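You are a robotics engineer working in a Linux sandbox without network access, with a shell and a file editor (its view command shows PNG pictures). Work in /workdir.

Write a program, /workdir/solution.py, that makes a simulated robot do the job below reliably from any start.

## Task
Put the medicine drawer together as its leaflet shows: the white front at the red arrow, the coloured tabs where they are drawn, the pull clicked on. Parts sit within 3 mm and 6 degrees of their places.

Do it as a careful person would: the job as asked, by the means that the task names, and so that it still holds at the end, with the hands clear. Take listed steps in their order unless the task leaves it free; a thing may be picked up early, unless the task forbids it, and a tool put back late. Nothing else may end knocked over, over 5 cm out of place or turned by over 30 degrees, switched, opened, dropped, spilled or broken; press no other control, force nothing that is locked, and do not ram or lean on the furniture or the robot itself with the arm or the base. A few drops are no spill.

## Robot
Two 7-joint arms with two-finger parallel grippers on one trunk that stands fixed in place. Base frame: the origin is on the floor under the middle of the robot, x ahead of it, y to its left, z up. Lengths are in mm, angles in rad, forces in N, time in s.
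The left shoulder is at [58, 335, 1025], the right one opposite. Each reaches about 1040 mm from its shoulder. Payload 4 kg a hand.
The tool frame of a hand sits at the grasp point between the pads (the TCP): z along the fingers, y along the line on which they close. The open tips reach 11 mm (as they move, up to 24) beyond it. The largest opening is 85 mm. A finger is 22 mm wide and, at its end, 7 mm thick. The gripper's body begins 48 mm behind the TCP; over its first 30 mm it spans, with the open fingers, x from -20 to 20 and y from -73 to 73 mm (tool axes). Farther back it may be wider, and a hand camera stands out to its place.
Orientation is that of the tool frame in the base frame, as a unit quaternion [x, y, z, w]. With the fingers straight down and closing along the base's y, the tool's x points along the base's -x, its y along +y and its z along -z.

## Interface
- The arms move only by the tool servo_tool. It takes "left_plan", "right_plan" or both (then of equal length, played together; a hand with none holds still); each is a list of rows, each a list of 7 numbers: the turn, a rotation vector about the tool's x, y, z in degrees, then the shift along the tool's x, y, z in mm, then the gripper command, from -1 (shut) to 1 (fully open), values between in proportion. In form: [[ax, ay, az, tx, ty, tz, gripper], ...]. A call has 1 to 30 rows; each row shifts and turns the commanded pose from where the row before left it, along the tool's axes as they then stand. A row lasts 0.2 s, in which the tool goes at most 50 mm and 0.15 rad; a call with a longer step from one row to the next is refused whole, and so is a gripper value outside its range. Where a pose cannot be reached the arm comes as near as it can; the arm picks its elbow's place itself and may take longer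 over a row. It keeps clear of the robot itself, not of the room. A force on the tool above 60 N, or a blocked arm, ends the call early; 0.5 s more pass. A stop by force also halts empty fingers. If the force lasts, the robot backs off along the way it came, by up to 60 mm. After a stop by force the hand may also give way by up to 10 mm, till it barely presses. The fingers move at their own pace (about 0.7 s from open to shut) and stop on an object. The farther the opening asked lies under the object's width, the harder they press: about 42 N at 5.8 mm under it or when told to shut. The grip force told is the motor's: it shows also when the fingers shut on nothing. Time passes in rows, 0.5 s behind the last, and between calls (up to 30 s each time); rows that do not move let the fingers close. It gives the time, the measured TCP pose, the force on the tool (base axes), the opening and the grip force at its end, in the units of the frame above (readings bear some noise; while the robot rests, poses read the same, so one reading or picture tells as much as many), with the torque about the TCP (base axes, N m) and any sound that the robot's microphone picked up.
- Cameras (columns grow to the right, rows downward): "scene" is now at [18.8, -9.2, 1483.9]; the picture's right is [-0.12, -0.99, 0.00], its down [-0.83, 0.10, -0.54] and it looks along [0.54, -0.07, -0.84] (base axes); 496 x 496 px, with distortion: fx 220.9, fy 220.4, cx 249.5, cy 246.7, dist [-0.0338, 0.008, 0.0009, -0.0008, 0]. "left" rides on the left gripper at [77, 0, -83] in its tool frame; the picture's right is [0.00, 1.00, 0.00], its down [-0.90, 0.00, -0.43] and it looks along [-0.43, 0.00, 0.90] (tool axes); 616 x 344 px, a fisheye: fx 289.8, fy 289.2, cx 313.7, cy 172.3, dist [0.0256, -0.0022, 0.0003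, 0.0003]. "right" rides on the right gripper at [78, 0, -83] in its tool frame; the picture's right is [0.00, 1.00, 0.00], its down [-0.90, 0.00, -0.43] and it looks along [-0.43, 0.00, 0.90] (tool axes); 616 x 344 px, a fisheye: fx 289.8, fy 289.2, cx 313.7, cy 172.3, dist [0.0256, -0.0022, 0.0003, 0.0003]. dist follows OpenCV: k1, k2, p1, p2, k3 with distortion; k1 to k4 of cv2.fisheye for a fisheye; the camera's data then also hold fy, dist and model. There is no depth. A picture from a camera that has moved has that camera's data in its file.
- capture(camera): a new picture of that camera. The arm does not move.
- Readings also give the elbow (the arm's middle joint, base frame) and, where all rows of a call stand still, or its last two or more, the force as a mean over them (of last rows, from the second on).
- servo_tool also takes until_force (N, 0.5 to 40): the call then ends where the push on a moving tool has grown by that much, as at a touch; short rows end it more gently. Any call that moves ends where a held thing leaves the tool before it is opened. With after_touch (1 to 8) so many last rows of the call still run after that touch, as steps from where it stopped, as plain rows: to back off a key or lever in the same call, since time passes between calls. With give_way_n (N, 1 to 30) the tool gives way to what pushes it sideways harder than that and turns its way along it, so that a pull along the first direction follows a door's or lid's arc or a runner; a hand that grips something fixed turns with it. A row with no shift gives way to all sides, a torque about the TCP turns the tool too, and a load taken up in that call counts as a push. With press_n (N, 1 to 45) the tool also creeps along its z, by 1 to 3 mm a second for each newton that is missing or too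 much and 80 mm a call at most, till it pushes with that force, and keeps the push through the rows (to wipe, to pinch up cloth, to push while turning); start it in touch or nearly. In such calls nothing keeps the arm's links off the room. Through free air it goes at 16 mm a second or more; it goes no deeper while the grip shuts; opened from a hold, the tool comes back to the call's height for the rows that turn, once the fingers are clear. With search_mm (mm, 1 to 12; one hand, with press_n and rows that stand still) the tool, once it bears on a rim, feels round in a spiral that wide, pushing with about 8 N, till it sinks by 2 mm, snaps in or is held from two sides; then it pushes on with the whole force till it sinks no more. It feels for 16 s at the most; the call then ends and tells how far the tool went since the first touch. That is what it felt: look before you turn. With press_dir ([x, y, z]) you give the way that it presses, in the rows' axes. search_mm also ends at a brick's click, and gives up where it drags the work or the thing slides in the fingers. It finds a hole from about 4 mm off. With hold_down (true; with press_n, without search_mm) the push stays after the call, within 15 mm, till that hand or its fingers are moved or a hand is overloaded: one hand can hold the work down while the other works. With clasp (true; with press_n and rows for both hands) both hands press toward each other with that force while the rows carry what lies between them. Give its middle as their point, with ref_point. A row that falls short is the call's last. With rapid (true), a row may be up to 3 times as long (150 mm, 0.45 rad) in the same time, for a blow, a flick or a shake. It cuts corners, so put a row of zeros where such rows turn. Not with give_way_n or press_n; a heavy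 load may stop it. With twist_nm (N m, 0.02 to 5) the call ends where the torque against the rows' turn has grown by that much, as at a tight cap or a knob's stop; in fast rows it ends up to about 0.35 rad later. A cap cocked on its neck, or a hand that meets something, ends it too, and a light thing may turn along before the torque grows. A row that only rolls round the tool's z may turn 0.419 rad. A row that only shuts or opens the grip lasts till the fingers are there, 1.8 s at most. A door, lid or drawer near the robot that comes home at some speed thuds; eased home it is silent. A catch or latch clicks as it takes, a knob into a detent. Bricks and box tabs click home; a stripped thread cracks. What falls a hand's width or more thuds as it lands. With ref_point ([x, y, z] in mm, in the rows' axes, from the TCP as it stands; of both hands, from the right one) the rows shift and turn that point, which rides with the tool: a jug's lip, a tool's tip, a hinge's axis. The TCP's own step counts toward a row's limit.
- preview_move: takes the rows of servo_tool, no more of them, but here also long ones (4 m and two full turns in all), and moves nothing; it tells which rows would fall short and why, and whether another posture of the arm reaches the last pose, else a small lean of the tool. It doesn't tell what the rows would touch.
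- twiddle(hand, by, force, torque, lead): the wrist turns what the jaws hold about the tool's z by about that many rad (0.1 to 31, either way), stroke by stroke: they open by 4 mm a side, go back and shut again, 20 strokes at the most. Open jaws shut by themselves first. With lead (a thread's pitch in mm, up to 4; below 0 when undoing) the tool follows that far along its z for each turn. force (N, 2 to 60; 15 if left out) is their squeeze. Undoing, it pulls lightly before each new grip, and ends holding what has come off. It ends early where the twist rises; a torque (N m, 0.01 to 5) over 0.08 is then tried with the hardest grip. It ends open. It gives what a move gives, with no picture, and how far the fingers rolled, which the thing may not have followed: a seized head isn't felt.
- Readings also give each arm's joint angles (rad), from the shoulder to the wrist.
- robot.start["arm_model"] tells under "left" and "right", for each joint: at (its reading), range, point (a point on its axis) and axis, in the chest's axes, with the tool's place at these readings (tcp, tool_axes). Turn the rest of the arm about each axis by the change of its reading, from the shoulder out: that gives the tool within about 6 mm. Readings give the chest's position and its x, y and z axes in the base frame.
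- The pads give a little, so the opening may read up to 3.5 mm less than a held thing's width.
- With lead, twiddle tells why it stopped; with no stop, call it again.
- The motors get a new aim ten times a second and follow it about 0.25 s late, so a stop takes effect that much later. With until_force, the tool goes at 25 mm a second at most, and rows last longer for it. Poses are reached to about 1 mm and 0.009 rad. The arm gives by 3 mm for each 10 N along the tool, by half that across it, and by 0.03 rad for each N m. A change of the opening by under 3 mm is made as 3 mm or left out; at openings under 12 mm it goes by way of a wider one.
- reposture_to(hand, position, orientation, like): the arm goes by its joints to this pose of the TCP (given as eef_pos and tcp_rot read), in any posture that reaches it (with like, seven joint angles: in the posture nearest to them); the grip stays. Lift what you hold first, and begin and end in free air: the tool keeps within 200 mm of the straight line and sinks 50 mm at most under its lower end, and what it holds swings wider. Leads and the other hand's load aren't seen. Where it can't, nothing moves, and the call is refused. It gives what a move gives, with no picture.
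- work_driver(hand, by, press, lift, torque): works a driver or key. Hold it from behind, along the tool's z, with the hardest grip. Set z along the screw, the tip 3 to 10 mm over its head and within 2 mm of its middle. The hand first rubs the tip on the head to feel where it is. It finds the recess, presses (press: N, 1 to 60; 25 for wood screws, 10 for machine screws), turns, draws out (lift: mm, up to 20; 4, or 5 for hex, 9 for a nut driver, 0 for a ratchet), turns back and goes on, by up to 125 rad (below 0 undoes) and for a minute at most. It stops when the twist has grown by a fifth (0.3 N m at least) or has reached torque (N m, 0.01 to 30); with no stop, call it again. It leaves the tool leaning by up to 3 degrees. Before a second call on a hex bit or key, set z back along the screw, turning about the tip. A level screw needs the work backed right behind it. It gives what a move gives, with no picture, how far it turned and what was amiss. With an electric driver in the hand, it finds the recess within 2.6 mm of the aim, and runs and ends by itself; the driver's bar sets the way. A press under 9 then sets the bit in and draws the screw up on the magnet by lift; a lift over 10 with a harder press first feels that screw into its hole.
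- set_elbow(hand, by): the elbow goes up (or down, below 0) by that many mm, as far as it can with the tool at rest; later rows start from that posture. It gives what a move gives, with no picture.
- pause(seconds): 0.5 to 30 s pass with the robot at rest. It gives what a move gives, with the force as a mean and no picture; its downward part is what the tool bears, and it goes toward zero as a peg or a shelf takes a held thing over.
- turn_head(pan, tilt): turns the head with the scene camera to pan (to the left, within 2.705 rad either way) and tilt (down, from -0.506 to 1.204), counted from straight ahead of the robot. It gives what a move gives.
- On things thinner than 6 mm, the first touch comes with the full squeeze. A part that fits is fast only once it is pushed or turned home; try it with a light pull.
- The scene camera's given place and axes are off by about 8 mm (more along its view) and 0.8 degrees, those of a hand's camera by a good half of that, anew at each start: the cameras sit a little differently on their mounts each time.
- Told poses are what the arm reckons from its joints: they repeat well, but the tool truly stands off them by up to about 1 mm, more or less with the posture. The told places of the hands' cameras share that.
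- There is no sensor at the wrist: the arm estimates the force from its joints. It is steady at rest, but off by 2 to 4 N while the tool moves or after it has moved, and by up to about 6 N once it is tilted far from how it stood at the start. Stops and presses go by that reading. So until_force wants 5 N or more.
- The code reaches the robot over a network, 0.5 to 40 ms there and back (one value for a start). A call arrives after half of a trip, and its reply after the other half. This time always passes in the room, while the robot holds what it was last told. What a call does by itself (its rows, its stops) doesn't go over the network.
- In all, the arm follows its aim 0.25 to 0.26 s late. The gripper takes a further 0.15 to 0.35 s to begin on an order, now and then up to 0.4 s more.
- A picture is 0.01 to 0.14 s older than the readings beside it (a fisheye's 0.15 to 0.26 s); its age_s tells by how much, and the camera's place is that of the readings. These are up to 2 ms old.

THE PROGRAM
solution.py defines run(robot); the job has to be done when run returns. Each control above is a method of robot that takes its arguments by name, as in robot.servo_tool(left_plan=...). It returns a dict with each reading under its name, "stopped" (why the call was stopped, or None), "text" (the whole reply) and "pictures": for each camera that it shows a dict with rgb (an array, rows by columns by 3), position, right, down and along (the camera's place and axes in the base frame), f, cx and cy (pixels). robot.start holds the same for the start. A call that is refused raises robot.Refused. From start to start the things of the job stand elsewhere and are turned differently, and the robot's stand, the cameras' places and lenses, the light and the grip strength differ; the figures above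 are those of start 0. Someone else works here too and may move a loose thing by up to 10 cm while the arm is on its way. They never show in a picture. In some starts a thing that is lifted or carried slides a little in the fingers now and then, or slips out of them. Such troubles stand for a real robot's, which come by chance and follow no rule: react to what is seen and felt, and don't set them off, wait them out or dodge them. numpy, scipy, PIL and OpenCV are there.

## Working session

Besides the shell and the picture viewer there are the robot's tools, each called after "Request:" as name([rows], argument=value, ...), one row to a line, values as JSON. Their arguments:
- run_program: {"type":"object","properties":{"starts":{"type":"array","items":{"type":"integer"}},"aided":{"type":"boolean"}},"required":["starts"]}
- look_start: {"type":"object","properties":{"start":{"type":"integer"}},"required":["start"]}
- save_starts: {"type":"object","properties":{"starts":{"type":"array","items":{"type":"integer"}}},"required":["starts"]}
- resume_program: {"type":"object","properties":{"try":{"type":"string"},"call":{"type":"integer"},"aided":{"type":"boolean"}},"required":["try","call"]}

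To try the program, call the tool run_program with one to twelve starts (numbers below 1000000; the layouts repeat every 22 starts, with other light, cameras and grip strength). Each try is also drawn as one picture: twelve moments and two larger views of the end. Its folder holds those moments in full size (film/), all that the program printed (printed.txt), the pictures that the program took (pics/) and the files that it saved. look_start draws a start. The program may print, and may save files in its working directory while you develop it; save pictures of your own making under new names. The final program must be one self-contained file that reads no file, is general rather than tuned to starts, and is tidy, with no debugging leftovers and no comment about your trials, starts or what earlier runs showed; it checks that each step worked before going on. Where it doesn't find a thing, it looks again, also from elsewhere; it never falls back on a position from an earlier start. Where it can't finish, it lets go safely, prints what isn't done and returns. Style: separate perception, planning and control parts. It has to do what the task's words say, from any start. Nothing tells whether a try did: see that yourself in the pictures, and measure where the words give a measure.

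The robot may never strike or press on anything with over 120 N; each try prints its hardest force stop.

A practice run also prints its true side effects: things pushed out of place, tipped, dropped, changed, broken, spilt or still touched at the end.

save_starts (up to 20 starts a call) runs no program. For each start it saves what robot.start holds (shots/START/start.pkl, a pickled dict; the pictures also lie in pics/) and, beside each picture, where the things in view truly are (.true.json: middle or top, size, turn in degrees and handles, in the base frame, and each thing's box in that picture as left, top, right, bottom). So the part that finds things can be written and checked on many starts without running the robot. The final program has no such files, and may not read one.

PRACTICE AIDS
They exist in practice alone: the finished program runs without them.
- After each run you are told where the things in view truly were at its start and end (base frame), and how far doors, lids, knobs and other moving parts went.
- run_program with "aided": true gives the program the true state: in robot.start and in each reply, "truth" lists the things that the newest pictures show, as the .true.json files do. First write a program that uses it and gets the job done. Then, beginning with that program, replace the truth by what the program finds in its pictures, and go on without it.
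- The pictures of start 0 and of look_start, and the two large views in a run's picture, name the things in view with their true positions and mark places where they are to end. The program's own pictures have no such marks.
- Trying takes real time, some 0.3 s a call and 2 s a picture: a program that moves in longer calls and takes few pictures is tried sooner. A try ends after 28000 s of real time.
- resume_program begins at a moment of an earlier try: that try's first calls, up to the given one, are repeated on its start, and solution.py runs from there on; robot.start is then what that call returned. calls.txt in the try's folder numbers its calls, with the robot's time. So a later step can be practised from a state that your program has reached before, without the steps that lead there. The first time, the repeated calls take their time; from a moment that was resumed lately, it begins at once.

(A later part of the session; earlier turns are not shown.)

```bash
cd /workdir && cat src/50_plan.py
```

```text
# ----------------------------------------------------------------------------
# Planning
# ----------------------------------------------------------------------------
STANDOFF = 70.0                 # from where a hand looks at its grasp
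HOVER = 13.0                    # over the mouth of the grooves
RUN_UP = 8.0                    # behind a part, fingers come down to shove it
HANDOVER_COST = 5.0
SKEWS = (15, -15, 30, -30, 45, -45)
MEETING_SPOTS = np.array([(-60, 0, 190), *itertools.product((-40, 10), (-190, 190), (80, 115, 150, 190))], float)
ROOMS = ((22, 3.0, 0.0), (12, 2.0, 0.6), (7, 0.7, 1.6))     # spare opening, margin round the hand, cost


@dataclass
class Grasps:
    """Poses of the TCP in a part's frame, with the fingers' widths and a cost for each."""
    poses: np.ndarray
    widths: np.ndarray
    costs: np.ndarray

    def __getitem__(self, index):
        return Grasps(self.poses[index], self.widths[index], self.costs[index])

    def costing(self, costs):
        return Grasps(self.poses, self.widths, costs)

    def cheapest(self, count):
        """The indices of the cheapest grasps, and of as many spread over the dearer ones."""
        order = np.argsort(self.costs)[:np.isfinite(self.costs).sum()]
        return np.r_[order[:count], order[count::max(1, len(order) // count)]]


@dataclass
class Hold:
    """How an arm holds, or is to hold, a part."""
    arm: Arm
    part: Body
    grasp: np.ndarray
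    width: float

    @property
    def grasps(self):
        return Grasps(self.grasp[None], np.array([self.width]), np.zeros(1))

    def height_in(self, place):
        """How high over its seat the part is by the arm's readings."""
        return difference(place.at(), self.arm.T @ inverse(self.grasp))[2]


def pinches(shape, closing):
    """Ways to pinch a shape along one axis: (pose of the finger tips, width, cost, thickness if flush)."""
    u, v = (axis for axis in range(3) if axis != closing)
    counts = np.where(np.arange(3) == closing, 1, np.clip(np.ceil(2 * shape.size), 1, 100)).astype(int)
    cell = shape.size / counts
    cells = shape.low + (np.array(list(np.ndindex(*counts))) + 0.5) * cell
    flat = cells[:, None, [u, v]]
    inside = ((flat > shape.boxes[:, 0, [u, v]]) & (flat < shape.boxes[:, 1, [u, v]])).all(2)
    cells, inside = cells[inside.any(1)], inside[inside.any(1)]
    tops = np.where(inside, shape.boxes[:, 1, closing], -np.inf).max(1)
    bottoms = np.where(inside, shape.boxes[:, 0, closing], np.inf).min(1)
    thin, step = min(u, v, key=lambda axis: shape.size[axis]), 4 if shape.size.max() < 70 else 8
    for angle in np.radians(np.arange(0, 360, 15)):
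        y, z = np.eye(3)[closing], np.cos(angle) * np.eye(3)[u] + np.sin(angle) * np.eye(3)[v]
        x = np.cross(y, z)
        across, along = (cells - shape.middle) @ x, (cells - shape.middle) @ z
        for side in step * np.arange(np.ceil(across.min() / step), across.max() / step):
            strip = np.flatnonzero(np.abs(across - side) < 11)
            first, last = along[strip].min() - 0.3, along[strip].max() + 0.3
            tips = [(first + depth, 0.0) for depth in (6, 9, 13, 18, 25) if first + depth < last + 5]
            if shape.size[thin] < 12 and abs(z[thin]) > 0.45:       # with the tips flush with the far face
                room = shape.size[thin] / 2 - np.sign(z[thin]) * side * x[thin] - 11 * abs(x[thin])
                tips += [((room - less) / abs(z[thin]), shape.size[thin] * (less == 0.8 and abs(z[thin]) > 0.99))
                         for less in (0, 0.8, 1.6)]
            for tip, thickness in tips:
                pad = strip[along[strip] < tip]
                top, bottom = tops[pad].max(initial=-np.inf), bottoms[pad].min(initial=np.inf)
                touch = cells[pad[(tops[pad] > top - 0.3) & (bottoms[pad] < bottom + 0.3)]]
                area = len(touch) * cell[u] * cell[v]
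                if area > 14:
                    lever, radius = length(touch.mean(0) - shape.middle), length(touch.std(0))
                    point = shape.middle + side * x + tip * z + ((top + bottom) / 2 - shape.middle[closing]) * y
                    yield pose(point, np.c_[x, y, z]), top - bottom, 90 / area + lever / radius / 8, thickness


@functools.cache
def grasps_of(shape):
    """All grasps of a shape; a thin one may also be taken by its edges while it lies askew."""
    found = []
    for closing in np.flatnonzero(shape.size < OPEN - 8):
        for tips, width, cost, thickness in pinches(shape, closing):
            found.append((tips, width, cost))
            for roll in (*range(-28, 0, 4), *range(4, 29, 4)) if thickness else ():
                sine, cosine = np.abs(np.sin(np.radians(roll))), np.cos(np.radians(roll))
                askew = (tips @ pose((0.8 - thickness / 2) * Z, turn(roll * X))
                         @ pose(((width * sine + thickness * cosine) / 2 - 0.6) * Z))
                found.append((askew, width * cosine + thickness * sine, cost + abs(roll) / 10))
    tips, widths, costs = map(np.array, zip(*found))
    widths = widths.round(1)
    poses = tips @ pose(-tip_reach(widths)[:, None] * Z)
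    grasps = Grasps(np.r_[poses, poses @ pose(R=turn(180 * Z))], np.tile(widths, 2), np.tile(costs, 2))
    itself = [Body("part", shape, np.eye(4))]
    return grasps[hand_clearance(grasps.poses, grasps.widths + 2.6, itself, 20, 1.0, 60) > 0]


def hand_clearance(poses, widths, bodies, *room):
    """How far hands of some widths stay from the bodies."""
    found = np.zeros(len(poses))
    for width in np.unique(widths):
        found[widths == width] = clearance(hand_boxes(width, *room), poses[widths == width], bodies, 8.0)
    return found


def between_hands(given, taken):
    """How far a hand at each given grasp stays from one at each taken grasp, as they come and go."""
    found = np.full((len(given.costs), len(taken.costs)), -1.0)
    angles = angle_between(given.poses[:, None, :3, 2], taken.poses[:, :3, 2])
    for a, b in itertools.product(np.unique(given.widths), np.unique(taken.widths)):
        i, j = np.nonzero((angles > 55) & (angles < 155) & (given.widths == a)[:, None] & (taken.widths == b))
        found[i, j] = gaps(hand_boxes(b, 14, 0, STANDOFF), taken.poses[j], hand_boxes(a, 11, 0, STANDOFF), given.poses[i])
    return found


def tightness(gap, least):
    """The cost of a small gap."""
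    return np.where(gap > least, 2 * np.exp(-np.maximum(gap - least, 0) / 1.8), np.inf)


def slant(poses):
    """The cost of fingers and a camera that do not point down."""
    look = poses[..., :3, :3] @ turn(-CAMERA_SLANT * Y) @ Z
    tilt = angle_between(poses[..., :3, 2], -Z)
    return np.where(tilt < 80, (tilt / 70) ** 2 + (angle_between(look, -Z) / 55) ** 2, np.inf)


def camera_pose(eye, R):
    """The TCP's pose that puts the hand's camera at eye."""
    return pose(eye - R @ CAMERA, R)


def overhead(eye, heading, lean):
    """A pose from which the hand's camera looks down, leaning toward a heading."""
    return camera_pose(eye, hand_axes(heading, CAMERA_SLANT + lean))


def holding(arm, T, grasp):
    """The hand's pose that holds a part at T, leaned about the part's foot where it is far away."""
    return arm.leaned(T @ grasp, T[:3, 3], REACH - 1.5)


def parked(arm):
    return pose((470, arm.side * 430, 1030), hand_axes(-45 * arm.side, 25))


class GraspPlanner:
    """Chooses how to take a part so that it can be put in, if need be by way of the other hand."""

    def __init__(self, scene, arms):
        self.scene, self.arms = scene, arms
        self.tried = []             # (part, pose of the hand) of the takes so far

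    def reaches(self, arm, part, grasps, skew, obstacles):
        """For grasps of a part that stands or lies: the hand's poses, its spare openings and the costs.

        The hand leans a little where it is far away. With a skew it comes at a slant
        to the part's faces, and the part swings round as the fingers shut.
        """
        pivots = (tip_reach(grasps.widths)[:, None] - 7) * Z
        wanted = part.T @ grasps.poses @ pose(pivots, turn(skew * X)) @ pose(-pivots)
        pivots = carry(wanted, tip_reach(grasps.widths.mean()) * Z)
        if not skew:
            pivots[:, 2] = part.corners[:, 2].min()
        poses = arm.leaned(wanted, pivots, REACH - 3.5)
        lean = angle_between(poses[:, :3, 2], wanted[:, :3, 2])
        costs = (grasps.costs + np.where(lean < 4, lean / 2, np.inf) + slant(poses) / 2 + np.sqrt(abs(skew))
                 + (arm.strain(poses) + arm.strain(arm.leaned(backed(poses, STANDOFF)))) / 2)
        costs += sum(4.0 * near(poses, T, 8, 20) for other, T in self.tried if other is part)
        spares, extras = np.zeros(len(costs)), np.full(len(costs), np.inf)
        for spare, margin, extra in ROOMS:
            i = np.flatnonzero(np.isfinite(costs) & np.isinf(extras))
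            if skew:
                i = i[hand_clearance(poses[i], grasps.widths[i] + spare, [part], 0, margin, STANDOFF) > 0]
            i = i[hand_clearance(backed(poses[i], 0.4), grasps.widths[i], obstacles, spare, margin, STANDOFF) > 0]
            spares[i], extras[i] = spare, extra
        return poses, spares, costs + extras

    def takes(self, arm, part, lying=None):
        """All grasps with the cost of taking a part so, and for each the hand's pose and spare opening."""
        grasps, obstacles, lying = grasps_of(part.shape), self.scene.obstacles(part), lying or part
        poses, spares, costs = self.reaches(arm, lying, grasps, 0, obstacles)
        on_faces = (np.abs(grasps.poses[:, 0, 1]) > 0.9) & (grasps.costs < 4) & (part in self.scene.strayed)
        for skew in SKEWS:
            i = np.flatnonzero(on_faces & np.isinf(costs))
            if len(i):
                poses[i], spares[i], costs[i] = self.reaches(arm, lying, grasps[i], skew, obstacles)
        return grasps.costing(costs), poses, spares

    def puts(self, arm, part, place, grasps, shorts=None):
        """For each grasp the cost of putting the part in, the symmetry used and how high it is let go."""
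        shorts = shorts or ([0.0] if place.clicks else np.arange(0, min(place.depth - 9, 11), 1.5))
        costs = np.full((len(grasps.costs), len(part.shape.symmetries), len(shorts)), np.inf)
        for s, symmetry in enumerate(part.shape.symmetries):
            seated = place.at() @ symmetry @ grasps.poses
            fixed = slant(seated) * (3 if place.clicks else 1)
            for height, most in ((0, 0.7), (place.depth, 1.2)):
                poses = holding(arm, place.at(height), symmetry @ grasps.poses)
                lean = angle_between(poses[:, :3, 2], seated[:, :3, 2])
                fixed += arm.strain(poses) / 2 + np.where(lean < most, 6 * lean / most, np.inf)
            fixed += np.exp(arm.side * 2.5 * seated[:, 1, 2])              # leaning its own way leaves the other room
            fixed += 1.5 * (np.abs(grasps.poses[:, 0, 1]) < 0.9)           # pads on the faces keep them upright
            fixed += (s > 0) * (0.5 if part in self.scene.strayed else 6)
            i = np.flatnonzero(np.isfinite(fixed + grasps.costs))
            for k, short in enumerate(shorts):
                gap = hand_clearance(shifted(seated[i], short * Z), grasps.widths[i],
                                     self.scene.obstacles(part), 11)
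                costs[i, s, k] = fixed[i] + short / 3 + tightness(gap, 1.0)
                i = i[gap < 5]
        s, k = np.divmod(costs.reshape(len(costs), -1).argmin(1), len(shorts))
        return costs.min((1, 2)), s, np.asarray(shorts)[k]

    def finishing(self, arm, part, place, handovers):
        """The best grasps for an arm to be handed the part in, with so many hand-overs still to come."""
        grasps = grasps_of(part.shape)
        if not handovers:
            grasps = grasps.costing(grasps.costs + self.puts(arm, part, place, grasps)[0])
            return grasps[grasps.cheapest(120)]
        grasps, onward = grasps[grasps.cheapest(150)], self.finishing(arm.other, part, place, handovers - 1)
        costs = (tightness(between_hands(grasps, onward), 2.5) + onward.costs).min(1, initial=np.inf)
        grasps = grasps.costing(grasps.costs + costs + HANDOVER_COST)
        return grasps[grasps.cheapest(120)]

    def meetings(self, arm, part, given, taken, spots):
        """The part's poses for a hand-over at spots over the board, with the hands in a V, and their costs."""
        up, across = -unit(given[:3, 2] + taken[:3, 2]), arm.side * unit(taken[:3, 2] - given[:3, 2])
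        R = turn(grid({3: (30, 15), 4: (45, 15), 5: (60, 15)})[:, 3:]) @ np.array([np.cross(across, up), across, up])
        poses = pose(carry(self.scene.board.T, spots)[:, None], R) @ pose(-part.shape.middle)
        costs = np.where(arm.from_other(poses @ given, poses @ taken) > 40, 0.0, np.inf)
        for hand, T in ((arm, poses @ given), (arm.other, poses @ taken)):
            costs += hand.strain(T) + hand.strain(backed(T, STANDOFF)) + (angle_between(T[..., :3, 2], -Z) / 75) ** 4
        return poses, costs / 2

    def meeting(self, hold, taken):
        """The part's pose for a hand-over: low and near by, rather over a wing of the board than over the drawer."""
        part, obstacles = hold.part, self.scene.obstacles(hold.part)
        poses, costs = self.meetings(hold.arm, part, hold.grasp, taken.grasp, MEETING_SPOTS)
        way = length(carry(self.scene.board.T, MEETING_SPOTS) - hold.arm.T[:3, 3])
        costs += (way / 250 + MEETING_SPOTS[:, 2] / 60 + 4 * (MEETING_SPOTS[:, 1] == 0))[:, None]
        poses = poses.reshape(-1, 4, 4)[np.argsort(costs, axis=None)[:np.isfinite(costs).sum()]]
        for boxes, local in ((part.shape.boxes, np.eye(4)), (hand_boxes(hold.width, 11, 0, STANDOFF), hold.grasp),
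                             (hand_boxes(taken.width, 14, 0, STANDOFF), taken.grasp)):
            poses = poses[clearance(boxes, poses @ local, obstacles) > 18]
        if not len(poses):
            raise Trouble(f"there is no room to hand the {part.name} over")
        return poses[0]

    def handover(self, arm, part, offered, onward):
        """The best of the offered grasps to hand over from: (cost, its index, the other's hold)."""
        index, best = offered.cheapest(60), (np.inf, None, None)
        costs = (offered.costs[index, None] + tightness(between_hands(offered[index], onward), 2.5)
                 + onward.costs + HANDOVER_COST)
        for pair in np.argsort(costs, axis=None)[:150]:
            i, j = np.unravel_index(pair, costs.shape)
            if costs[i, j] >= best[0]:
                break
            _, more = self.meetings(arm, part, offered.poses[index[i]], onward.poses[j], MEETING_SPOTS[:1])
            if costs[i, j] + more.min() < best[0]:
                best = costs[i, j] + more.min(), index[i], Hold(arm.other, part, onward.poses[j], onward.widths[j])
        return best

    def choose(self, part, place, offers):
        """Of the grasps {arm: grasps} the best: (arm, its index, the other's hold or None)."""
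< truncated lines 270-285 >
...ef take(self, part, place):
        """The hold in which to take a part, and for that the hand's pose in the part's frame and its opening."""
        takes = {arm: self.takes(arm, part) for arm in self.arms}
        arm, i, _ = self.choose(part, place, {arm: takes[arm][0] for arm in self.arms})
        grasps, poses, spares = takes[arm]
        self.tried.append((part, poses[i]))
        return Hold(arm, part, grasps.poses[i], grasps.widths[i]), inverse(part.T) @ poses[i], grasps.widths[i] + spares[i]

    def push(self, part, place):
        """The hold in which shut fingers stand on the middle of a part's top."""
        above = (part.shape.high[2] + 1) * Z
        top = above - cast(part.shape.boxes, above + 3 * Y, -Z[None]) * Z
        heading, tilt = (v.reshape(-1, 1) for v in np.meshgrid(np.arange(0, 360, 90), (-15, 0, 15, 30)))
        poses = backed(pose(top + 11 * np.sin(np.radians(abs(tilt))) * Z, hand_axes(heading, tilt)), tip_reach(0))
        pushes = Grasps(poses, np.zeros(len(poses)), abs(tilt[:, 0]) / 10)
        costs = np.array([pushes.costs + self.puts(arm, part, place, pushes, [3.0])[0] for arm in self.arms])
        if np.isinf(costs.min()):
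            raise Trouble(f"there is no way to push the {part.name} down")
        k, i = np.unravel_index(costs.argmin(), costs.shape)
        return Hold(self.arms[k], part, poses[i], 0.0)


class NoGrasp(Trouble):
    """No hand can take a part as it lies."""


class ShovePlanner:
    """Finds how shut fingers can shove a part that no hand can take to where one can."""

    def __init__(self, scene, grasps):
        self.scene, self.grasps = scene, grasps
        self.tried = []             # (where the part lay, way) of the shoves so far

    def slides(self, part):
        """The level ways along which a part is free to slide on the board, each with its distances."""
        board, distances = self.scene.board.T, np.arange(0, 111, 3.0)
        ways = [unit(s * part.T[:3, 1] * (1, 1, 0)) for s in (-1, 1) if abs(part.T[2, 1]) < 0.7]
        for way in [turn(angle * Z) @ board[:3, 0] for angle in range(0, 360, 45)] + ways:
            poses = shifted(part.T, distances[:, None] * way)
            gap = np.array([gaps(part.shape.boxes, poses, *body.thing) for body in self.scene.bodies(part)])
            out = (np.abs(carry(inverse(board) @ poses, part.shape.middle) + 10 * X)[:, :2] - (130, 275)).max(1)
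            free = np.minimum.accumulate((gap > np.minimum(gap[:, :1], 0) - 1.2).all(0) & (out <= max(out[0], 0)))
            if free[4]:
                yield way, distances[free][:3:-1][::4][::-1]

    def fingers(self, arm, part, way):
        """Poses of shut fingers that are about to touch a part from behind, and their costs."""
        side, tips = np.cross(Z, way), hand_boxes(0)[:2]
        points = carry(part.T, part.shape.points) - part.middle
        strip = points[np.abs(points @ side) < 20]
        rear = strip[strip @ way < (strip @ way).min() + 8]
        aside, below, heading, tilt, roll = (v.reshape(-1, 1) for v in np.meshgrid(
            np.arange(-15, 16, 1.5), (1.5, 3, 6, 10, 16), np.arange(0, 360, 90), (-20, 0, 20, 40), (-20, 0, 20)))
        R = hand_axes(np.degrees(np.arctan2(way[1], way[0])) + heading, tilt) @ turn(roll * X)
        corners = carry(pose(R=R), box_corners(tips)[:, 1::2].reshape(-1, 3))
        touch = part.middle + (rear @ way).min() * way + aside * side + (rear[:, 2].max() - below) * Z
        poses = pose(touch - (corners @ way).max(1)[:, None] * way - (corners @ side).mean(1)[:, None] * side
                     - corners[..., 2].min(1)[:, None] * Z, R)
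        bite = -gaps(tips, shifted(poses, 10 * way), *part.thing)
        costs = arm.strain(poses) + 2 * tightness(bite, 0.9) + slant(poses) + (np.abs(aside) / 8 + np.abs(roll) / 20)[:, 0]
        i = np.flatnonzero(np.isfinite(costs))
        i = i[clearance(hand_boxes(0, sweep=STANDOFF), shifted(poses[i], -RUN_UP * way), [part]) > 3]
        return poses[i], costs[i]

    def ease(self, part, shift):
        """The cost of taking a part after a shift."""
        moved = Body(part.name, part.shape, shifted(part.T, shift))
        costs = np.sort(np.concatenate([self.grasps.takes(arm, part, moved)[0].costs for arm in self.grasps.arms]))
        return np.minimum(costs[:30], 25 + shift[0] / 10).mean()

    def shove(self, part):
        """The best shove as (arm, its pose at the first touch, shift)."""
        plans, obstacles = [], self.scene.obstacles(part)
        for way, distances in self.slides(part):
            gains = [self.ease(part, d * way) + d / 40 for d in distances]
            doubt = 10 * min(8 * np.abs(way @ part.T[:3, :3] * part.T[2, :3]).max(), 1)      # it may tip as it goes
            doubt += sum(6 * (length(part.middle - middle) < 10 and way @ old > 0.9) for middle, old in self.tried)
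            for arm in self.grasps.arms:
                poses, costs = self.fingers(arm, part, way)
                gap, gone = np.full(len(poses), 8.0), -RUN_UP
                for distance, gain in zip(distances, gains):
                    for d in np.linspace(gone, distance, 2 + int((distance - gone) / 13)):
                        i = np.flatnonzero(gap > 0.5)
                        gap[i] = np.minimum(gap[i], clearance(hand_boxes(0, sweep=STANDOFF), shifted(poses[i], d * way), obstacles, 8.0))
                    gone, total = distance, costs + 2 * tightness(gap, 0.5) + arm.strain(shifted(poses, distance * way))
                    if np.isfinite(total).any():
                        plans.append((gain + doubt + total.min() / 2, arm, poses[total.argmin()], distance * way))
        if not plans:
            raise NoGrasp(f"there is no way to hold or shove the {part.name}")
        cost, arm, T, shift = min(plans, key=lambda plan: plan[0])
        self.tried.append((part.middle, unit(shift)))
        note("SHOVE", part.name, arm.name, cost, self.ease(part, shift), shift, T[:3, 2], T[:3, 0])
        return arm, T, shift


class MotionPlanner:
    """Finds free ways for the hands, and poses from which their cameras see well."""

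    def __init__(self, scene, holds):
        self.scene, self.holds = scene, holds

    def pieces(self, arm):
        """The hand and its load, each as (boxes, pose in the tool's frame)."""
        hold = self.holds.get(arm)
        if hold:
            return [(hand_boxes(hold.width), np.eye(4)), (hold.part.shape.boxes, inverse(hold.grasp))]
        return [(hand_boxes(min(arm.width, arm.opening), abs(arm.width - arm.opening)), np.eye(4))]

    def room(self, arm, poses):
        obstacles = self.scene.obstacles(*(hold.part for hold in self.holds.values()))
        return np.min([clearance(boxes, poses @ T, obstacles, 10.0) for boxes, T in self.pieces(arm)], axis=0)

    def apart(self, arm, poses, other_poses):
        """How far the two hands with their loads are from each other."""
        hands = [gaps(a, poses @ A, b, other_poses @ B) for a, A in self.pieces(arm) for b, B in self.pieces(arm.other)]
        return np.min(hands + [arm.from_other(poses, other_poses)], axis=0)

    def raised(self, arm, T, height):
        """A pose, lifted till the hand and its load are that high over the board."""
        lowest = min(carry(T @ local, box_corners(boxes))[..., 2].min() for boxes, local in self.pieces(arm))
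        return arm.leaned(shifted(T, max(self.scene.level + height - lowest, 0) * Z), limit=REACH - 2)

    def is_free(self, arm, corners):
        """Whether the way through the corners can be gone; it may not get tighter than a tight end is."""
        ends = self.room(arm, np.array([corners[0], corners[-1]]))
        for k, (a, b) in enumerate(zip(corners, corners[1:])):
            poses = np.array([a, *arm.line(a, b, 15.0)])
            least, shift = 8.0, unit((b - a)[:3, 3])
            straight = abs(shift[2]) > 0.999 or (arm not in self.holds and abs(shift @ a[:3, 2]) > 0.999)
            for end, leg in zip(ends, (0, len(corners) - 2)):
                if k == leg and (straight or end > 4):
                    least = min(least, end - (1.5 if straight else 0.1))
            slacks = arm.slacks(poses)
            if ((slacks < np.minimum(slacks[[0, -1]].min(0), 0) - 5).any()
                    or np.abs(np.diff(arm.joints(poses)[3])).max() > 90 or self.room(arm, poses).min() < least):
                return False
        return True

    def ways(self, arm, target):
        """Free paths to a pose: straight or over the things, then by drawing back and by swerves to the arm's side."""
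        if near(arm.T, target, 1, 0.5):
            yield np.array([arm.T])
        for swerves, back in itertools.product(((0, 0), (0, 1), (1, 0), (1, 1), None), (0, STANDOFF)):
            start, end = (arm.leaned(backed(T, back), limit=REACH) for T in (arm.T, target))
            for height in (-np.inf, 90, 130, 190):
                up, over = self.raised(arm, start, height), self.raised(arm, end, height)
                wide = [arm.leaned(shifted(T, (-30, arm.side * 120, 0))) for T in (up, over)]
                middle = list(itertools.compress(wide, swerves)) if swerves else [parked(arm)]
                corners = [arm.T]
                for T in (start, up, *middle, over, end, target):
                    corners += [] if near(T, corners[-1], 0.01, 0.01) else [T]
                if len(corners) > 1 and self.is_free(arm, corners):
                    yield arm.path(corners[1:])
                    break

    def together(self, arm, target, other_target):
        """Paths for both hands on which they stay apart; one may have to wait for the other."""
        found, own, others = [], [], []
        for a, b in itertools.zip_longest(self.ways(arm, target), self.ways(arm.other, other_target)):
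            pairs = [(earlier, b) for earlier in own if b is not None]
            others += [b] * (b is not None)
            pairs += [(a, other) for other in others if a is not None]
            own += [a] * (a is not None)
            for a, b in pairs:
                for delay in (0, 6, -6, len(a), -len(b)):
                    count = max(len(a) + max(-delay, 0), len(b) + max(delay, 0))
                    A, B = (path[np.clip(np.arange(count) - max(wait, 0), 0, len(path) - 1)]
                            for path, wait in ((a, -delay), (b, delay)))
                    apart = self.apart(arm, A, B)
                    lack = max(min(18, apart[0] - 2, apart[-1] - 2) - apart.min(), 0)
                    if lack == 0 or apart.min() > 6:
                        found.append((lack, count, {arm: A, arm.other: B}))
            if any(lack == 0 for lack, _, _ in found):
                break
        return min(found, key=lambda paths: paths[:2])[2] if found else None

    def free_spot(self, hold):
        """The hand's pose that lays its part on the most open spot of the board."""
        arm, board = hold.arm, self.scene.board
        T = arm.T @ inverse(hold.grasp)
        corners = carry(T, box_corners(hold.part.shape.outline)[0])
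        foot = np.r_[corners.mean(0)[:2], corners[:, 2].min()]
        spots = carry(board.T, grid({0: (140, 10), 1: (280, 10)})[:, :3] + (-10, 0, 1))
        poses = shifted(arm.T, spots - foot)
        others = self.scene.bodies(hold.part, board)
        room = np.min([clearance(boxes, poses @ local, others, 40.0) for boxes, local in self.pieces(arm)], axis=0)
        return poses[(arm.strain(poses) - room / 10 + length(spots - foot) / 500).argmin()]

    def outlooks(self, arm, point, distance):
        """Poses in reach from which a hand's camera looks at a point, their costs, and the lines of sight."""
        angles = np.arange(0, 360, 20)
        heading, tilt, roll, farther = (v.reshape(-1, 1) for v in np.meshgrid(angles, (30, 42, 54), angles, (0, 40, 80)))
        R = hand_axes(heading, tilt) @ turn(roll * Z)
        poses = camera_pose(point - (distance + farther) * R[:, :, 2], R @ turn((CAMERA_SLANT - 6) * Y))
        winding = (np.array(arm.joints(poses)).T - arm.joints(parked(arm)))[:, [1, 3]] / (110, 170)
        crossing = np.exp(-arm.side * arm.forearm(poses)[0][:, 1] / 70)
        costs = arm.strain(poses) + dot(winding, winding) + crossing + (((tilt - 40) / 20) ** 2 + farther / 45)[:, 0]
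        i = np.flatnonzero(np.isfinite(costs))
        i = i[clearance(hand_boxes(OPEN), poses[i], self.scene.obstacles(), 20.0) > 15]
        return poses[i], costs[i], R[i, :, 2]

    def shares_seen(self, poses, points, things):
        """The share of the points that an open hand's camera sees from each pose."""
        fingers = hand_boxes(OPEN)[:8]
        return np.array([in_sight(carry(T, CAMERA), points, things + [(fingers, T)]).mean() for T in poses])

    def watches(self, hold, place):
        """The best poses for the free hand to watch a held part go into its place."""
        arm, shape, T = hold.arm.other, hold.part.shape, place.at(place.depth)
        holder = T @ hold.grasp
        poses, costs, sights = self.outlooks(arm, carry(T, 10 * Z), 160 + 0.4 * shape.size.max())
        for other in (shifted(holder, 50 * Z), holder, place.at() @ hold.grasp):
            apart = np.minimum(arm.from_other(poses, other), gaps(hand_boxes(OPEN), poses, hand_boxes(hold.width, 11), other))
            costs = costs + tightness(apart / 10, 2.4) / 2
        costs += 4 * (1 - np.abs(sights @ holder[:3, 1])) + 0.4 * (sights[:, 0] < 0)
        best = np.argsort(costs)[:min(40, np.isfinite(costs).sum())]
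        things = [body.thing for body in self.scene.bodies(hold.part)] + [(hand_boxes(hold.width), holder)]
        points = carry(T, shape.points[::len(shape.points) // 80])
        return list(poses[best[np.argsort(costs[best] - 4 * self.shares_seen(poses[best], points, things))[:6]]])

    def facing(self, arm, frame):
        """The best poses from which a hand's camera faces the x-y plane of a frame."""
        poses, costs, sights = self.outlooks(arm, frame[:3, 3], 150)
        return poses[np.argsort(costs + 20 * sights @ frame[:3, 2])[:5]]

    def close_ups(self, arms, part, count=3):
        """Arms and poses for close looks at a loose part from several sides."""
        things = [body.thing for body in self.scene.bodies(part)]
        points = carry(part.T, part.shape.points[::len(part.shape.points) // 60])
        options = []
        for arm in arms:
            poses, costs, sights = self.outlooks(arm, part.middle, 165 + 0.3 * part.shape.size.max())
            i = np.argsort(costs)[:250]
            costs = costs[i] - 4 * self.shares_seen(poses[i], points, things)
            options += [[cost, arm, T, unit(sight[:2])] for T, cost, sight in zip(poses[i], costs, sights[i])]
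        chosen = []
        for _ in range(count if options else 0):
            _, arm, T, side = min(options, key=lambda option: option[0])
            chosen.append((arm, T))
            for option in options:
                option[0] += 5 * max(option[3] @ side, 0) ** 2
        return chosen
```

```bash
cd /workdir && sed -n 266,290p src/50_plan.py && cat src/35_scene.py src/32_search.py
```

```text
        return best

    def choose(self, part, place, offers):
        """Of the grasps {arm: grasps} the best: (arm, its index, the other's hold or None)."""
        plans = []
        for arm, offered in offers.items():
            costs = offered.costs + self.puts(arm, part, place, offered)[0]
            plans.append((costs.min(), arm, costs.argmin(), None))
        for later, good_enough in ((0, 10), (1, 25)):
            for arm, offered in offers.items():
                if min(plan[0] for plan in plans) > good_enough and np.isfinite(offered.costs).any():
                    cost, *plan = self.handover(arm, part, offered, self.finishing(arm.other, part, place, later))
                    plans.append((cost, arm, *plan))
        note("plans", [plan[0] for plan in plans])
        cost, *plan = min(plans, key=lambda plan: plan[0])
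        if np.isinf(cost):
            raise NoGrasp(f"there is no way to hold the {part.name}")
        return plan

    def take(self, part, place):
        """The hold in which to take a part, and for that the hand's pose in the part's frame and its opening."""
        takes = {arm: self.takes(arm, part) for arm in self.arms}
        arm, i, _ = self.choose(part, place, {arm: takes[arm][0] for arm in self.arms})
        grasps, poses, spares = takes[arm]
        self.tried.append((part, poses[i]))
# Spreads of what a fit may change: shifts along, then turns about the body's x, y and z.
FLAT = 0.01
ON_TABLE = (30, 30, 30, FLAT, FLAT, 5)
ON_BOARD = (3, 3, FLAT, FLAT, FLAT, 2)
IN_STAND = (0.5, 3, 0.3, 0.2, 2, 0.4)
LOOSE = (3, 3, 3, 6, 6, 6)
SEATED = (0.3, 0.3, 0.15, 0.1, 0.4, 0.2)
STEADY = (0.3, 0.3, 0.3, 0.05, 0.05, 0.05)
RESTING = (0.5, 0.5, 0.5, 0.7, 0.7, 0.7)
PUT_IN = (0.5, 1.0, 2, 1, 1, 0.5)
BETWEEN_PADS = (2, 1, 2, 1, 2, 1)
SHAKE = grid({0: (4, 0.5), 1: (4, 0.5), 2: (2, 1)})
SLIDES = grid({0: (7.2, 0.8), 1: (1.6, 0.8), 2: (7.2, 0.8), 4: (6, 1.2)})


class Scene:
    """What is where: the board with its stands, the carcass and the parts."""

    def __init__(self, T):
        self.board = Body("board", BOARD, T, colour="green")
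        self.carcass = Body("carcass", CARCASS, np.eye(4), self.board, "wood")
        self.stands, self.table, self.beside, *self.aprons = (
            Body("fixture", shape, np.eye(4), self.board, "brown" if shape is STANDS else "table")
            for shape in (STANDS, TABLE, BESIDE, *APRONS))
        self.parts = {name: Body(name, shape, home, self.board, colour)
                      for name, (shape, colour, home) in PARTS.items()}
        self.missing = set()        # parts that are not where they were believed to be
        self.strayed = set()        # parts that have lain loose, so that they may be turned over

    @property
    def level(self):
        return self.board.T[2, 3]

    def bodies(self, *but):
        known = [self.board, self.stands, self.carcass, *self.parts.values()]
        return [body for body in known if body not in but and not self.missing.intersection(body.chain)]

    def obstacles(self, *but):
        return self.bodies(*but) + [self.table, self.beside]

    def on(self, base, *but):
        return [body for body in self.bodies(*but) if base in body.chain]

    def lock(self, views, base, *but):
        """Sets the views right by the edges of a base and of what rests on it; board and carcass may have slid a little."""
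        wanted = self.on(base, *but)
        for view in views:
            nudge(view, [view], self.bodies(), wanted, SHAKE)
        fit(views, self.bodies(), dict.fromkeys({base, self.carcass}, ON_BOARD), wanted=wanted)

    def follow(self, views, base):
        """Searches for the board or the carcass if its edges are not where they were; tells if it has moved."""
        def agreement():
            return support(views, self.bodies(), [base, self.stands] if base is self.board else self.on(base))

        best = first = agreement(), base.local.copy()
        for reaches in ((12,), (40, 6), (100, 25, 6)):
            if best[0] > 0.55:
                break
            base.put(best[1], base.base)
            for reach in reaches:
                angle = min(reach / 2, 12)
                nudge(base, views, self.bodies(), self.on(base),
                      grid({0: (reach, reach / 12), 1: (reach, reach / 12), 5: (angle, angle / 6)}))
            fit(views, self.bodies(), {base: ON_BOARD}, (4, 3, 2), STEADY, wanted=self.on(base))
            note("follow", base.name, best[0], agreement(), difference(best[1], base.local))
            if agreement() > best[0] + 0.1:
                best = agreement(), base.local.copy()
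        base.put(best[1], base.base)
        return best is not first

    def lock_on_all(self, views):
        """Sets the views right by everything, after finding how far the board and the carcass have slid."""
        self.lock(views, self.board)
        self.follow(views, self.board)
        self.follow(views, self.carcass)
        self.lock(views, self.board)

    def face_arrow(self, views):
        """Turns the carcass's frame so that its front is the end with the red arrow."""
        patch = grid({0: (22, 1), 1: (12, 1)})[:, :3] + (-80, 0, FLOOR + 0.1)
        redness = []
        for T in (self.carcass.T, self.carcass.T @ CARCASS.flip(180 * Z)):
            points = carry(T, patch)
            shades = [tints(view.colours(points))[view.sees(points, self.bodies()), 0] for view in views]
            redness.append(max(shade.max() - np.median(shade) if len(shade) else 0 for shade in shades))
        note("arrow", redness)
        if redness[1] > redness[0]:
            self.carcass.put(self.carcass.local @ CARCASS.flip(180 * Z), self.board)

    def turn_upright(self, views, plate):
        """Turns the name plate's frame over if its lettering shows in the lower half."""
        over, darker = PLATE.flip(180 * X), 0.0
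        upper, lower = carry(plate.T, LETTERING), carry(plate.T @ over, LETTERING)
        for view in views:
            seen = view.sees(upper, self.bodies()) & view.sees(lower, self.bodies())
            facing = unit(view.T[:3, 3] - plate.middle) @ plate.T[:3, 0]
            darker += facing ** 2 * (tints(view.colours(lower)) - tints(view.colours(upper)))[seen, 2].sum()
        note("lettering", darker)
        if darker < 0:
            plate.put(plate.local @ over, plate.base)

    def slide(self, views, part):
        """Fits a part that lies loose by sliding and turning it on what bears it."""
        carrier = Body("carrier", None, pose(part.middle))
        part.put_at(part.T, carrier)
        fit(views, self.bodies(), {carrier: ON_BOARD}, arm_error=STEADY, wanted=self.bodies())
        part.put_at(part.T, self.board)

    def confirm(self, view, part):
        """Sets a view right and tells whether it shows a part where it was."""
        self.lock([view], self.board)
        if part in self.strayed:
            self.slide([view], part)
        else:
            fit([view], self.bodies(), {part: IN_STAND})
        return self.shows([view], part)

    def in_fingers(self, views, part, tips, base):
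        """Measures against a base a part that may have slid or tipped between the tips; returns its edge support."""
        self.lock(views, base)
        if self.follow(views, base):
            self.lock(views, base)
        local, wanted, results = inverse(tips) @ part.T, self.on(base) + [part], []
        for step in np.r_[np.zeros((1, 6)), grid({3: (12, 12), 4: (24, 12)}), grid({0: (12, 12), 2: (12, 12)})]:
            pads = Body("pads", None, tips @ motion(step))
            part.put(local, pads)
            nudge(pads, views, self.bodies(), [part], SLIDES)
            fit(views, self.bodies(), {pads: BETWEEN_PADS}, wanted=wanted)
            results.append((support(views, self.bodies(), [part]), part.T))
            if results[-1][0] > 0.55:
                break
        note("in fingers", [r[0] for r in results])
        edges, T = max(results, key=lambda result: result[0])
        part.put(T)
        free = {**dict.fromkeys(self.on(self.carcass), SEATED), self.carcass: ON_BOARD, part: RESTING}
        fit(views, self.bodies(), free, (2, 1.5), wanted=wanted)
        return edges

    def in_place(self, views, part, place, heights):
        """Measures a part that stands at about one of some heights over its seat; tells whether it is there."""
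        self.lock(views, self.carcass, part)
        results = []
        for height in heights:
            part.put(place.local @ pose(height * Z), place.base)
            nudge(part, views, self.bodies(), [part], grid({1: (2, 1), 2: (2, 0.5)}))
            fit(views, self.bodies(), {part: PUT_IN}, wanted=self.on(self.carcass))
            results.append((support(views, self.bodies(), [part]), part.local))
        note("in place", [r[0] for r in results])
        edges, local = max(results, key=lambda result: result[0])
        part.put(local, place.base)
        return place.has(part) and (edges > 0.45 or self.shows(views, part))

    def evidence(self, views, part, apron=0):
        return [Evidence(view, part, self.bodies(part) + [self.aprons[apron]]) for view in views]

    def shows(self, views, part):
        """Whether the views show a part where it is believed to be."""
        edges = support(views, self.bodies(), [part])
        colours = overlap(self.evidence(views, part, 1), part.T) if edges < 0.6 else 1.0
        note("shows", part.name, edges, colours)
        return edges + colours / 2 > 0.68 or colours > 0.75

    def best_of(self, views, part, poses, evidence=()):
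        """Fits a part from each of some poses and leaves it at the best; returns its edge support."""
        bodies, base, results = self.bodies(part) + [part], part.base, []
        for T in poses:
            part.put(T)
            fit(views, bodies, {part: LOOSE}, (3, 2, 1.5), STEADY, wanted=[part])
            votes = edge_votes(views, bodies, [part])
            colours = sum(e.about(part.T)[0].sum() for e in evidence)
            sunk = max(-clearance(part.shape.boxes, part.T, self.bodies(part))[0] - 2, 0)
            results.append(((votes - 0.4).sum() + colours / 8 - 20 * sunk, votes.sum() / max(len(votes), 20), part.T))
        note("best of", [r[0] for r in results], [r[1] for r in results])
        _, edges, T = max(results, key=lambda result: result[0])
        part.put(inverse(base.T) @ T if base else T, base)
        return edges

    def find(self, views, part, apron=0, close=False):
        """Searches the views for a part in any pose, on an apron or close to where it is believed to be."""
        evidence, obstacles = self.evidence(views, part, apron), self.bodies(part) + [self.table]
        shape, believed = self.aprons[apron].shape, [part.T] * close
        low, high = np.r_[shape.low[:2], -9], np.r_[shape.high[:2], 110]
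        if close:
            middle, radius = carry(inverse(self.board.T), part.middle), part.shape.size.max() / 2 + 20
            low, high = np.maximum(low, middle - radius), np.minimum(high, middle + radius)
        points, weights = likely_points(evidence, self.board.T, low, high)
        for _ in range(3):
            if len(points) < 5:
                break
            poses = likely_poses(evidence, points, weights, obstacles)
            turned = [poses[0] @ F for F in part.shape.lookalikes()[1:]]
            edges = self.best_of(views, part, poses + turned + believed, evidence)
            colours, gap = overlap(evidence, part.T), clearance(part.shape.boxes, part.T, obstacles)[0]
            note("FIND", part.name, len(points), edges, colours, gap, difference(self.board.T, part.T))
            if edges + colours / 2 > 0.6 and colours > 0.3 and abs(gap) < 4:
                part.put_at(part.T, self.board)
                self.missing.discard(part)
                self.strayed.add(part)
                if part.shape is PLATE:
                    self.turn_upright(views, part)
                return True
            elsewhere = length(points - part.middle) > part.shape.size.max() / 2 + 10
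            points, weights = points[elsewhere], weights[elsewhere]
        return False

    def rest(self, views, part):
        """Lays a found part onto what bears it."""
        up = max(np.r_[part.T[:3, :3].T, -part.T[:3, :3].T], key=lambda axis: axis[2])
        if angle_between(up, Z) * part.shape.size.max() < 220:
            part.put_at(turned_about(part.T, part.middle, unit(np.cross(up, Z)) * angle_between(up, Z)), self.board)
        lifts = np.arange(-5, 2.05, 0.1)
        core = part.shape.boxes + np.array([[0.3], [-0.3]])
        free = clearance(core, shifted(part.T, lifts[:, None] * Z), self.bodies(part) + [self.table]) > 0
        note("rest", angle_between(up, Z), lifts[free][:1])
        if free.any() and not free.all():
            part.put_at(shifted(part.T, (lifts[free][0] + 0.25) * Z), self.board)
            self.slide(views, part)


# Colours as log(red / green), log(blue / green) and log(brightness), each less the board's; then their spreads.
TINTS = {
    "green": ((0.0, 0.0, -0.1), (0.06, 0.035, 0.4)),
    "wood": ((0.49, -0.11, 0.35), (0.05, 0.055, 0.6)),
    "brown": ((0.55, -0.19, 0.1), (0.06, 0.09, 0.5)),
    "table": ((0.33, 0.17, 0.95), (0.035, 0.035, 0.3)),
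    "white": ((0.34, 0.14, 0.9), (0.045, 0.045, 0.45)),
    "cream": ((0.36, 0.03, 0.85), (0.045, 0.045, 0.4)),
    "grey": ((0.30, 0.19, 0.45), (0.045, 0.05, 0.45)),
    "red": ((1.4, 0.11, 0.1), (0.25, 0.08, 0.45)),
    "yellow": ((0.52, -1.25, 0.45), (0.07, 0.28, 0.45)),
    "blue": ((-0.2, 0.7, 0.2), (0.12, 0.12, 0.45)),
    "teal": ((-0.68, 0.21, 0.1), (0.2, 0.05, 0.45)),
}


def tints(rgb):
    logs = np.log(rgb + 8)
    return np.stack([logs[..., 0] - logs[..., 1], logs[..., 2] - logs[..., 1], logs.mean(-1)], axis=-1)


def unlikeness(tint, colour):
    mean, spread = TINTS[colour]
    return np.minimum(np.square((tint - mean) / spread).sum(-1), 14).astype(np.float32)


class Evidence:
    """How much more each pixel of a view looks like a part than like what is known to be there."""

    def __init__(self, view, part, others):
        self.view, self.shape = view, part.shape
        depth, label = view.render(others)
        colours = np.array([body.colour for body in others] + [""])[label]
        tint = tints(view.smooth)
        if (colours == "green").any():
            tint -= np.median(tint[colours == "green"], axis=0)
        known = np.full(label.shape, 14.0)
        for colour in set(colours.ravel()) - {""}:
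            there = cv2.dilate((colours == colour).astype(np.uint8), np.ones((3, 3))) > 0
            known[there] = np.minimum(known[there], unlikeness(tint[there], colour))
        own = unlikeness(tint, part.colour)
        odds = np.clip((known - own) / 8, -1, 1) - 0.25 * (own > 12)
        self.odds = (np.maximum(odds, -1) * (label >= 0)).astype(np.float32)
        self.depth = np.where(label >= 0, depth, 0).astype(np.float32)
        self.blurred = functools.cache(lambda blur: cv2.GaussianBlur(self.odds, (0, 0), blur))

    def at(self, local, odds):
        """The odds at points in the camera's frame, and whether the points are in view."""
        pixels = self.view.pixels(local)
        shown = self.view.inside(pixels, 0) & (length(local) < self.view.sample(pixels, self.depth) + 3)
        return self.view.sample(pixels, odds) * shown, shown

    def cover(self, poses, blur):
        """The odds summed over the part's outline, in square mm, roughly for each of many poses."""
        points, areas = self.shape.skin
        relative = (inverse(self.view.T) @ poses).astype(np.float32)
        sight = (unit(inverse(relative)[:, :3, 3] - self.shape.middle) @ SIGHTS.T).argmax(1)
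        return (self.at(carry(relative, points), self.blurred(blur))[0] * areas[sight]).sum(1)

    def about(self, T):
        """The odds of the pixels in the part's outline at one pose, and of those around it."""
        pixels = self.view.project(carry(T, self.shape.points))
        low, high = np.maximum([pixels.min(0) - 10, pixels.max(0) + 11], 0).astype(int)
        crop = np.s_[low[1]:high[1], low[0]:high[0]]
        rays = self.view.rays()[crop].reshape(-1, 3) @ T[:3, :3]
        distance = cast(self.shape.boxes, carry(inverse(T), self.view.T[:3, 3]), rays)
        within, odds = distance < self.depth[crop].ravel() + 1.5, self.odds[crop].ravel()
        return odds[within], odds[~within]


def overlap(evidence, T):
    """How well the part's outline at a pose and the pixels that look like it agree, from 0 to 1."""
    within, around = map(np.concatenate, zip(*(e.about(T) for e in evidence)))
    agreeing = np.maximum(within, 0).sum()
    return agreeing / (agreeing + np.maximum(-within, 0).sum() + around[around > 0.5].sum() + 20)


def likely_points(evidence, frame, low, high):
    """The points in a box of a frame where the views agree that the part is."""
    axes = [np.arange(a, b, 5.0) for a, b in zip(low, high)]
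    points = carry(frame, np.stack(np.meshgrid(*axes), axis=-1).reshape(len(axes[1]), -1, 3))
    total = votes = 0
    for e in evidence:
        odds, shown = e.at(carry(inverse(e.view.T), points), cv2.dilate(e.blurred(1.0), np.ones((3, 3))))
        total, votes = total + odds, votes + (odds > 0.3)
    return points[(total > 0.6) & (votes >= 2)], total[(total > 0.6) & (votes >= 2)]


def likely_poses(evidence, points, weights, obstacles, count=4):
    """The poses that cover most of the evidence, climbed to from random ones about the points."""
    shape, random = evidence[0].shape, np.random.default_rng(0)
    middle = pose(shape.middle)

    def score(centred, blur, solid=True):
        poses = centred.reshape(-1, 4, 4) @ inverse(middle)
        cover = np.maximum(sum(e.cover(poses, blur) for e in evidence), 0) + 1
        sunk = np.maximum(-clearance(shape.boxes, poses, obstacles, 0.1) - 1.5, 0) if solid else 0
        return (cover * np.exp(-sunk / 8)).reshape(centred.shape[:-2])

    faces = Rotation.create_group("O").as_matrix()[random.integers(24, size=5000)]
    askew = random.normal(size=(5000, 3)) * random.choice([0, 10, 30], size=(5000, 1))
    R = turn(random.uniform(0, 360, (5000, 1)) * Z) @ turn(askew) @ faces
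    chosen = random.choice(len(points), (5000, 2), p=weights ** 2 / (weights ** 2).sum())
    a, b = points[chosen[:, 0]], points[chosen[:, 1]]
    centred = pose(np.where(length(a - b)[:, None] < shape.size.max(), (a + b) / 2, a), R)
    centred = centred[np.argsort(-score(centred, 3.0, False))[:48]]
    for scale in np.geomspace(10, 1, 14):
        steps = random.normal(size=(len(centred), 30, 6)) * (random.random((len(centred), 30, 6)) < 0.5)
        steps *= scale * np.r_[np.full(3, 0.7), 60 / np.maximum(length(shape.size * (1 - np.eye(3))), 30)]
        steps[:, 0] = 0
        tried = centred[:, None] @ motion(steps.reshape(-1, 6)).reshape(len(centred), -1, 4, 4)
        scores = score(tried, 2.0 if scale > 4 else 1.0)
        order = np.argsort(-scores.max(1))[:max(12, int(0.85 * len(centred)))]
        centred = tried[order, scores.argmax(1)[order]]
    alike, kept = [S @ F for S in shape.lookalikes() for F in shape.symmetries], []
    for T in centred @ inverse(middle):
        if not any(near(K @ F @ middle, T @ middle, 6, 12) for K in kept for F in alike):
            kept.append(T)
    return kept[:count]
```

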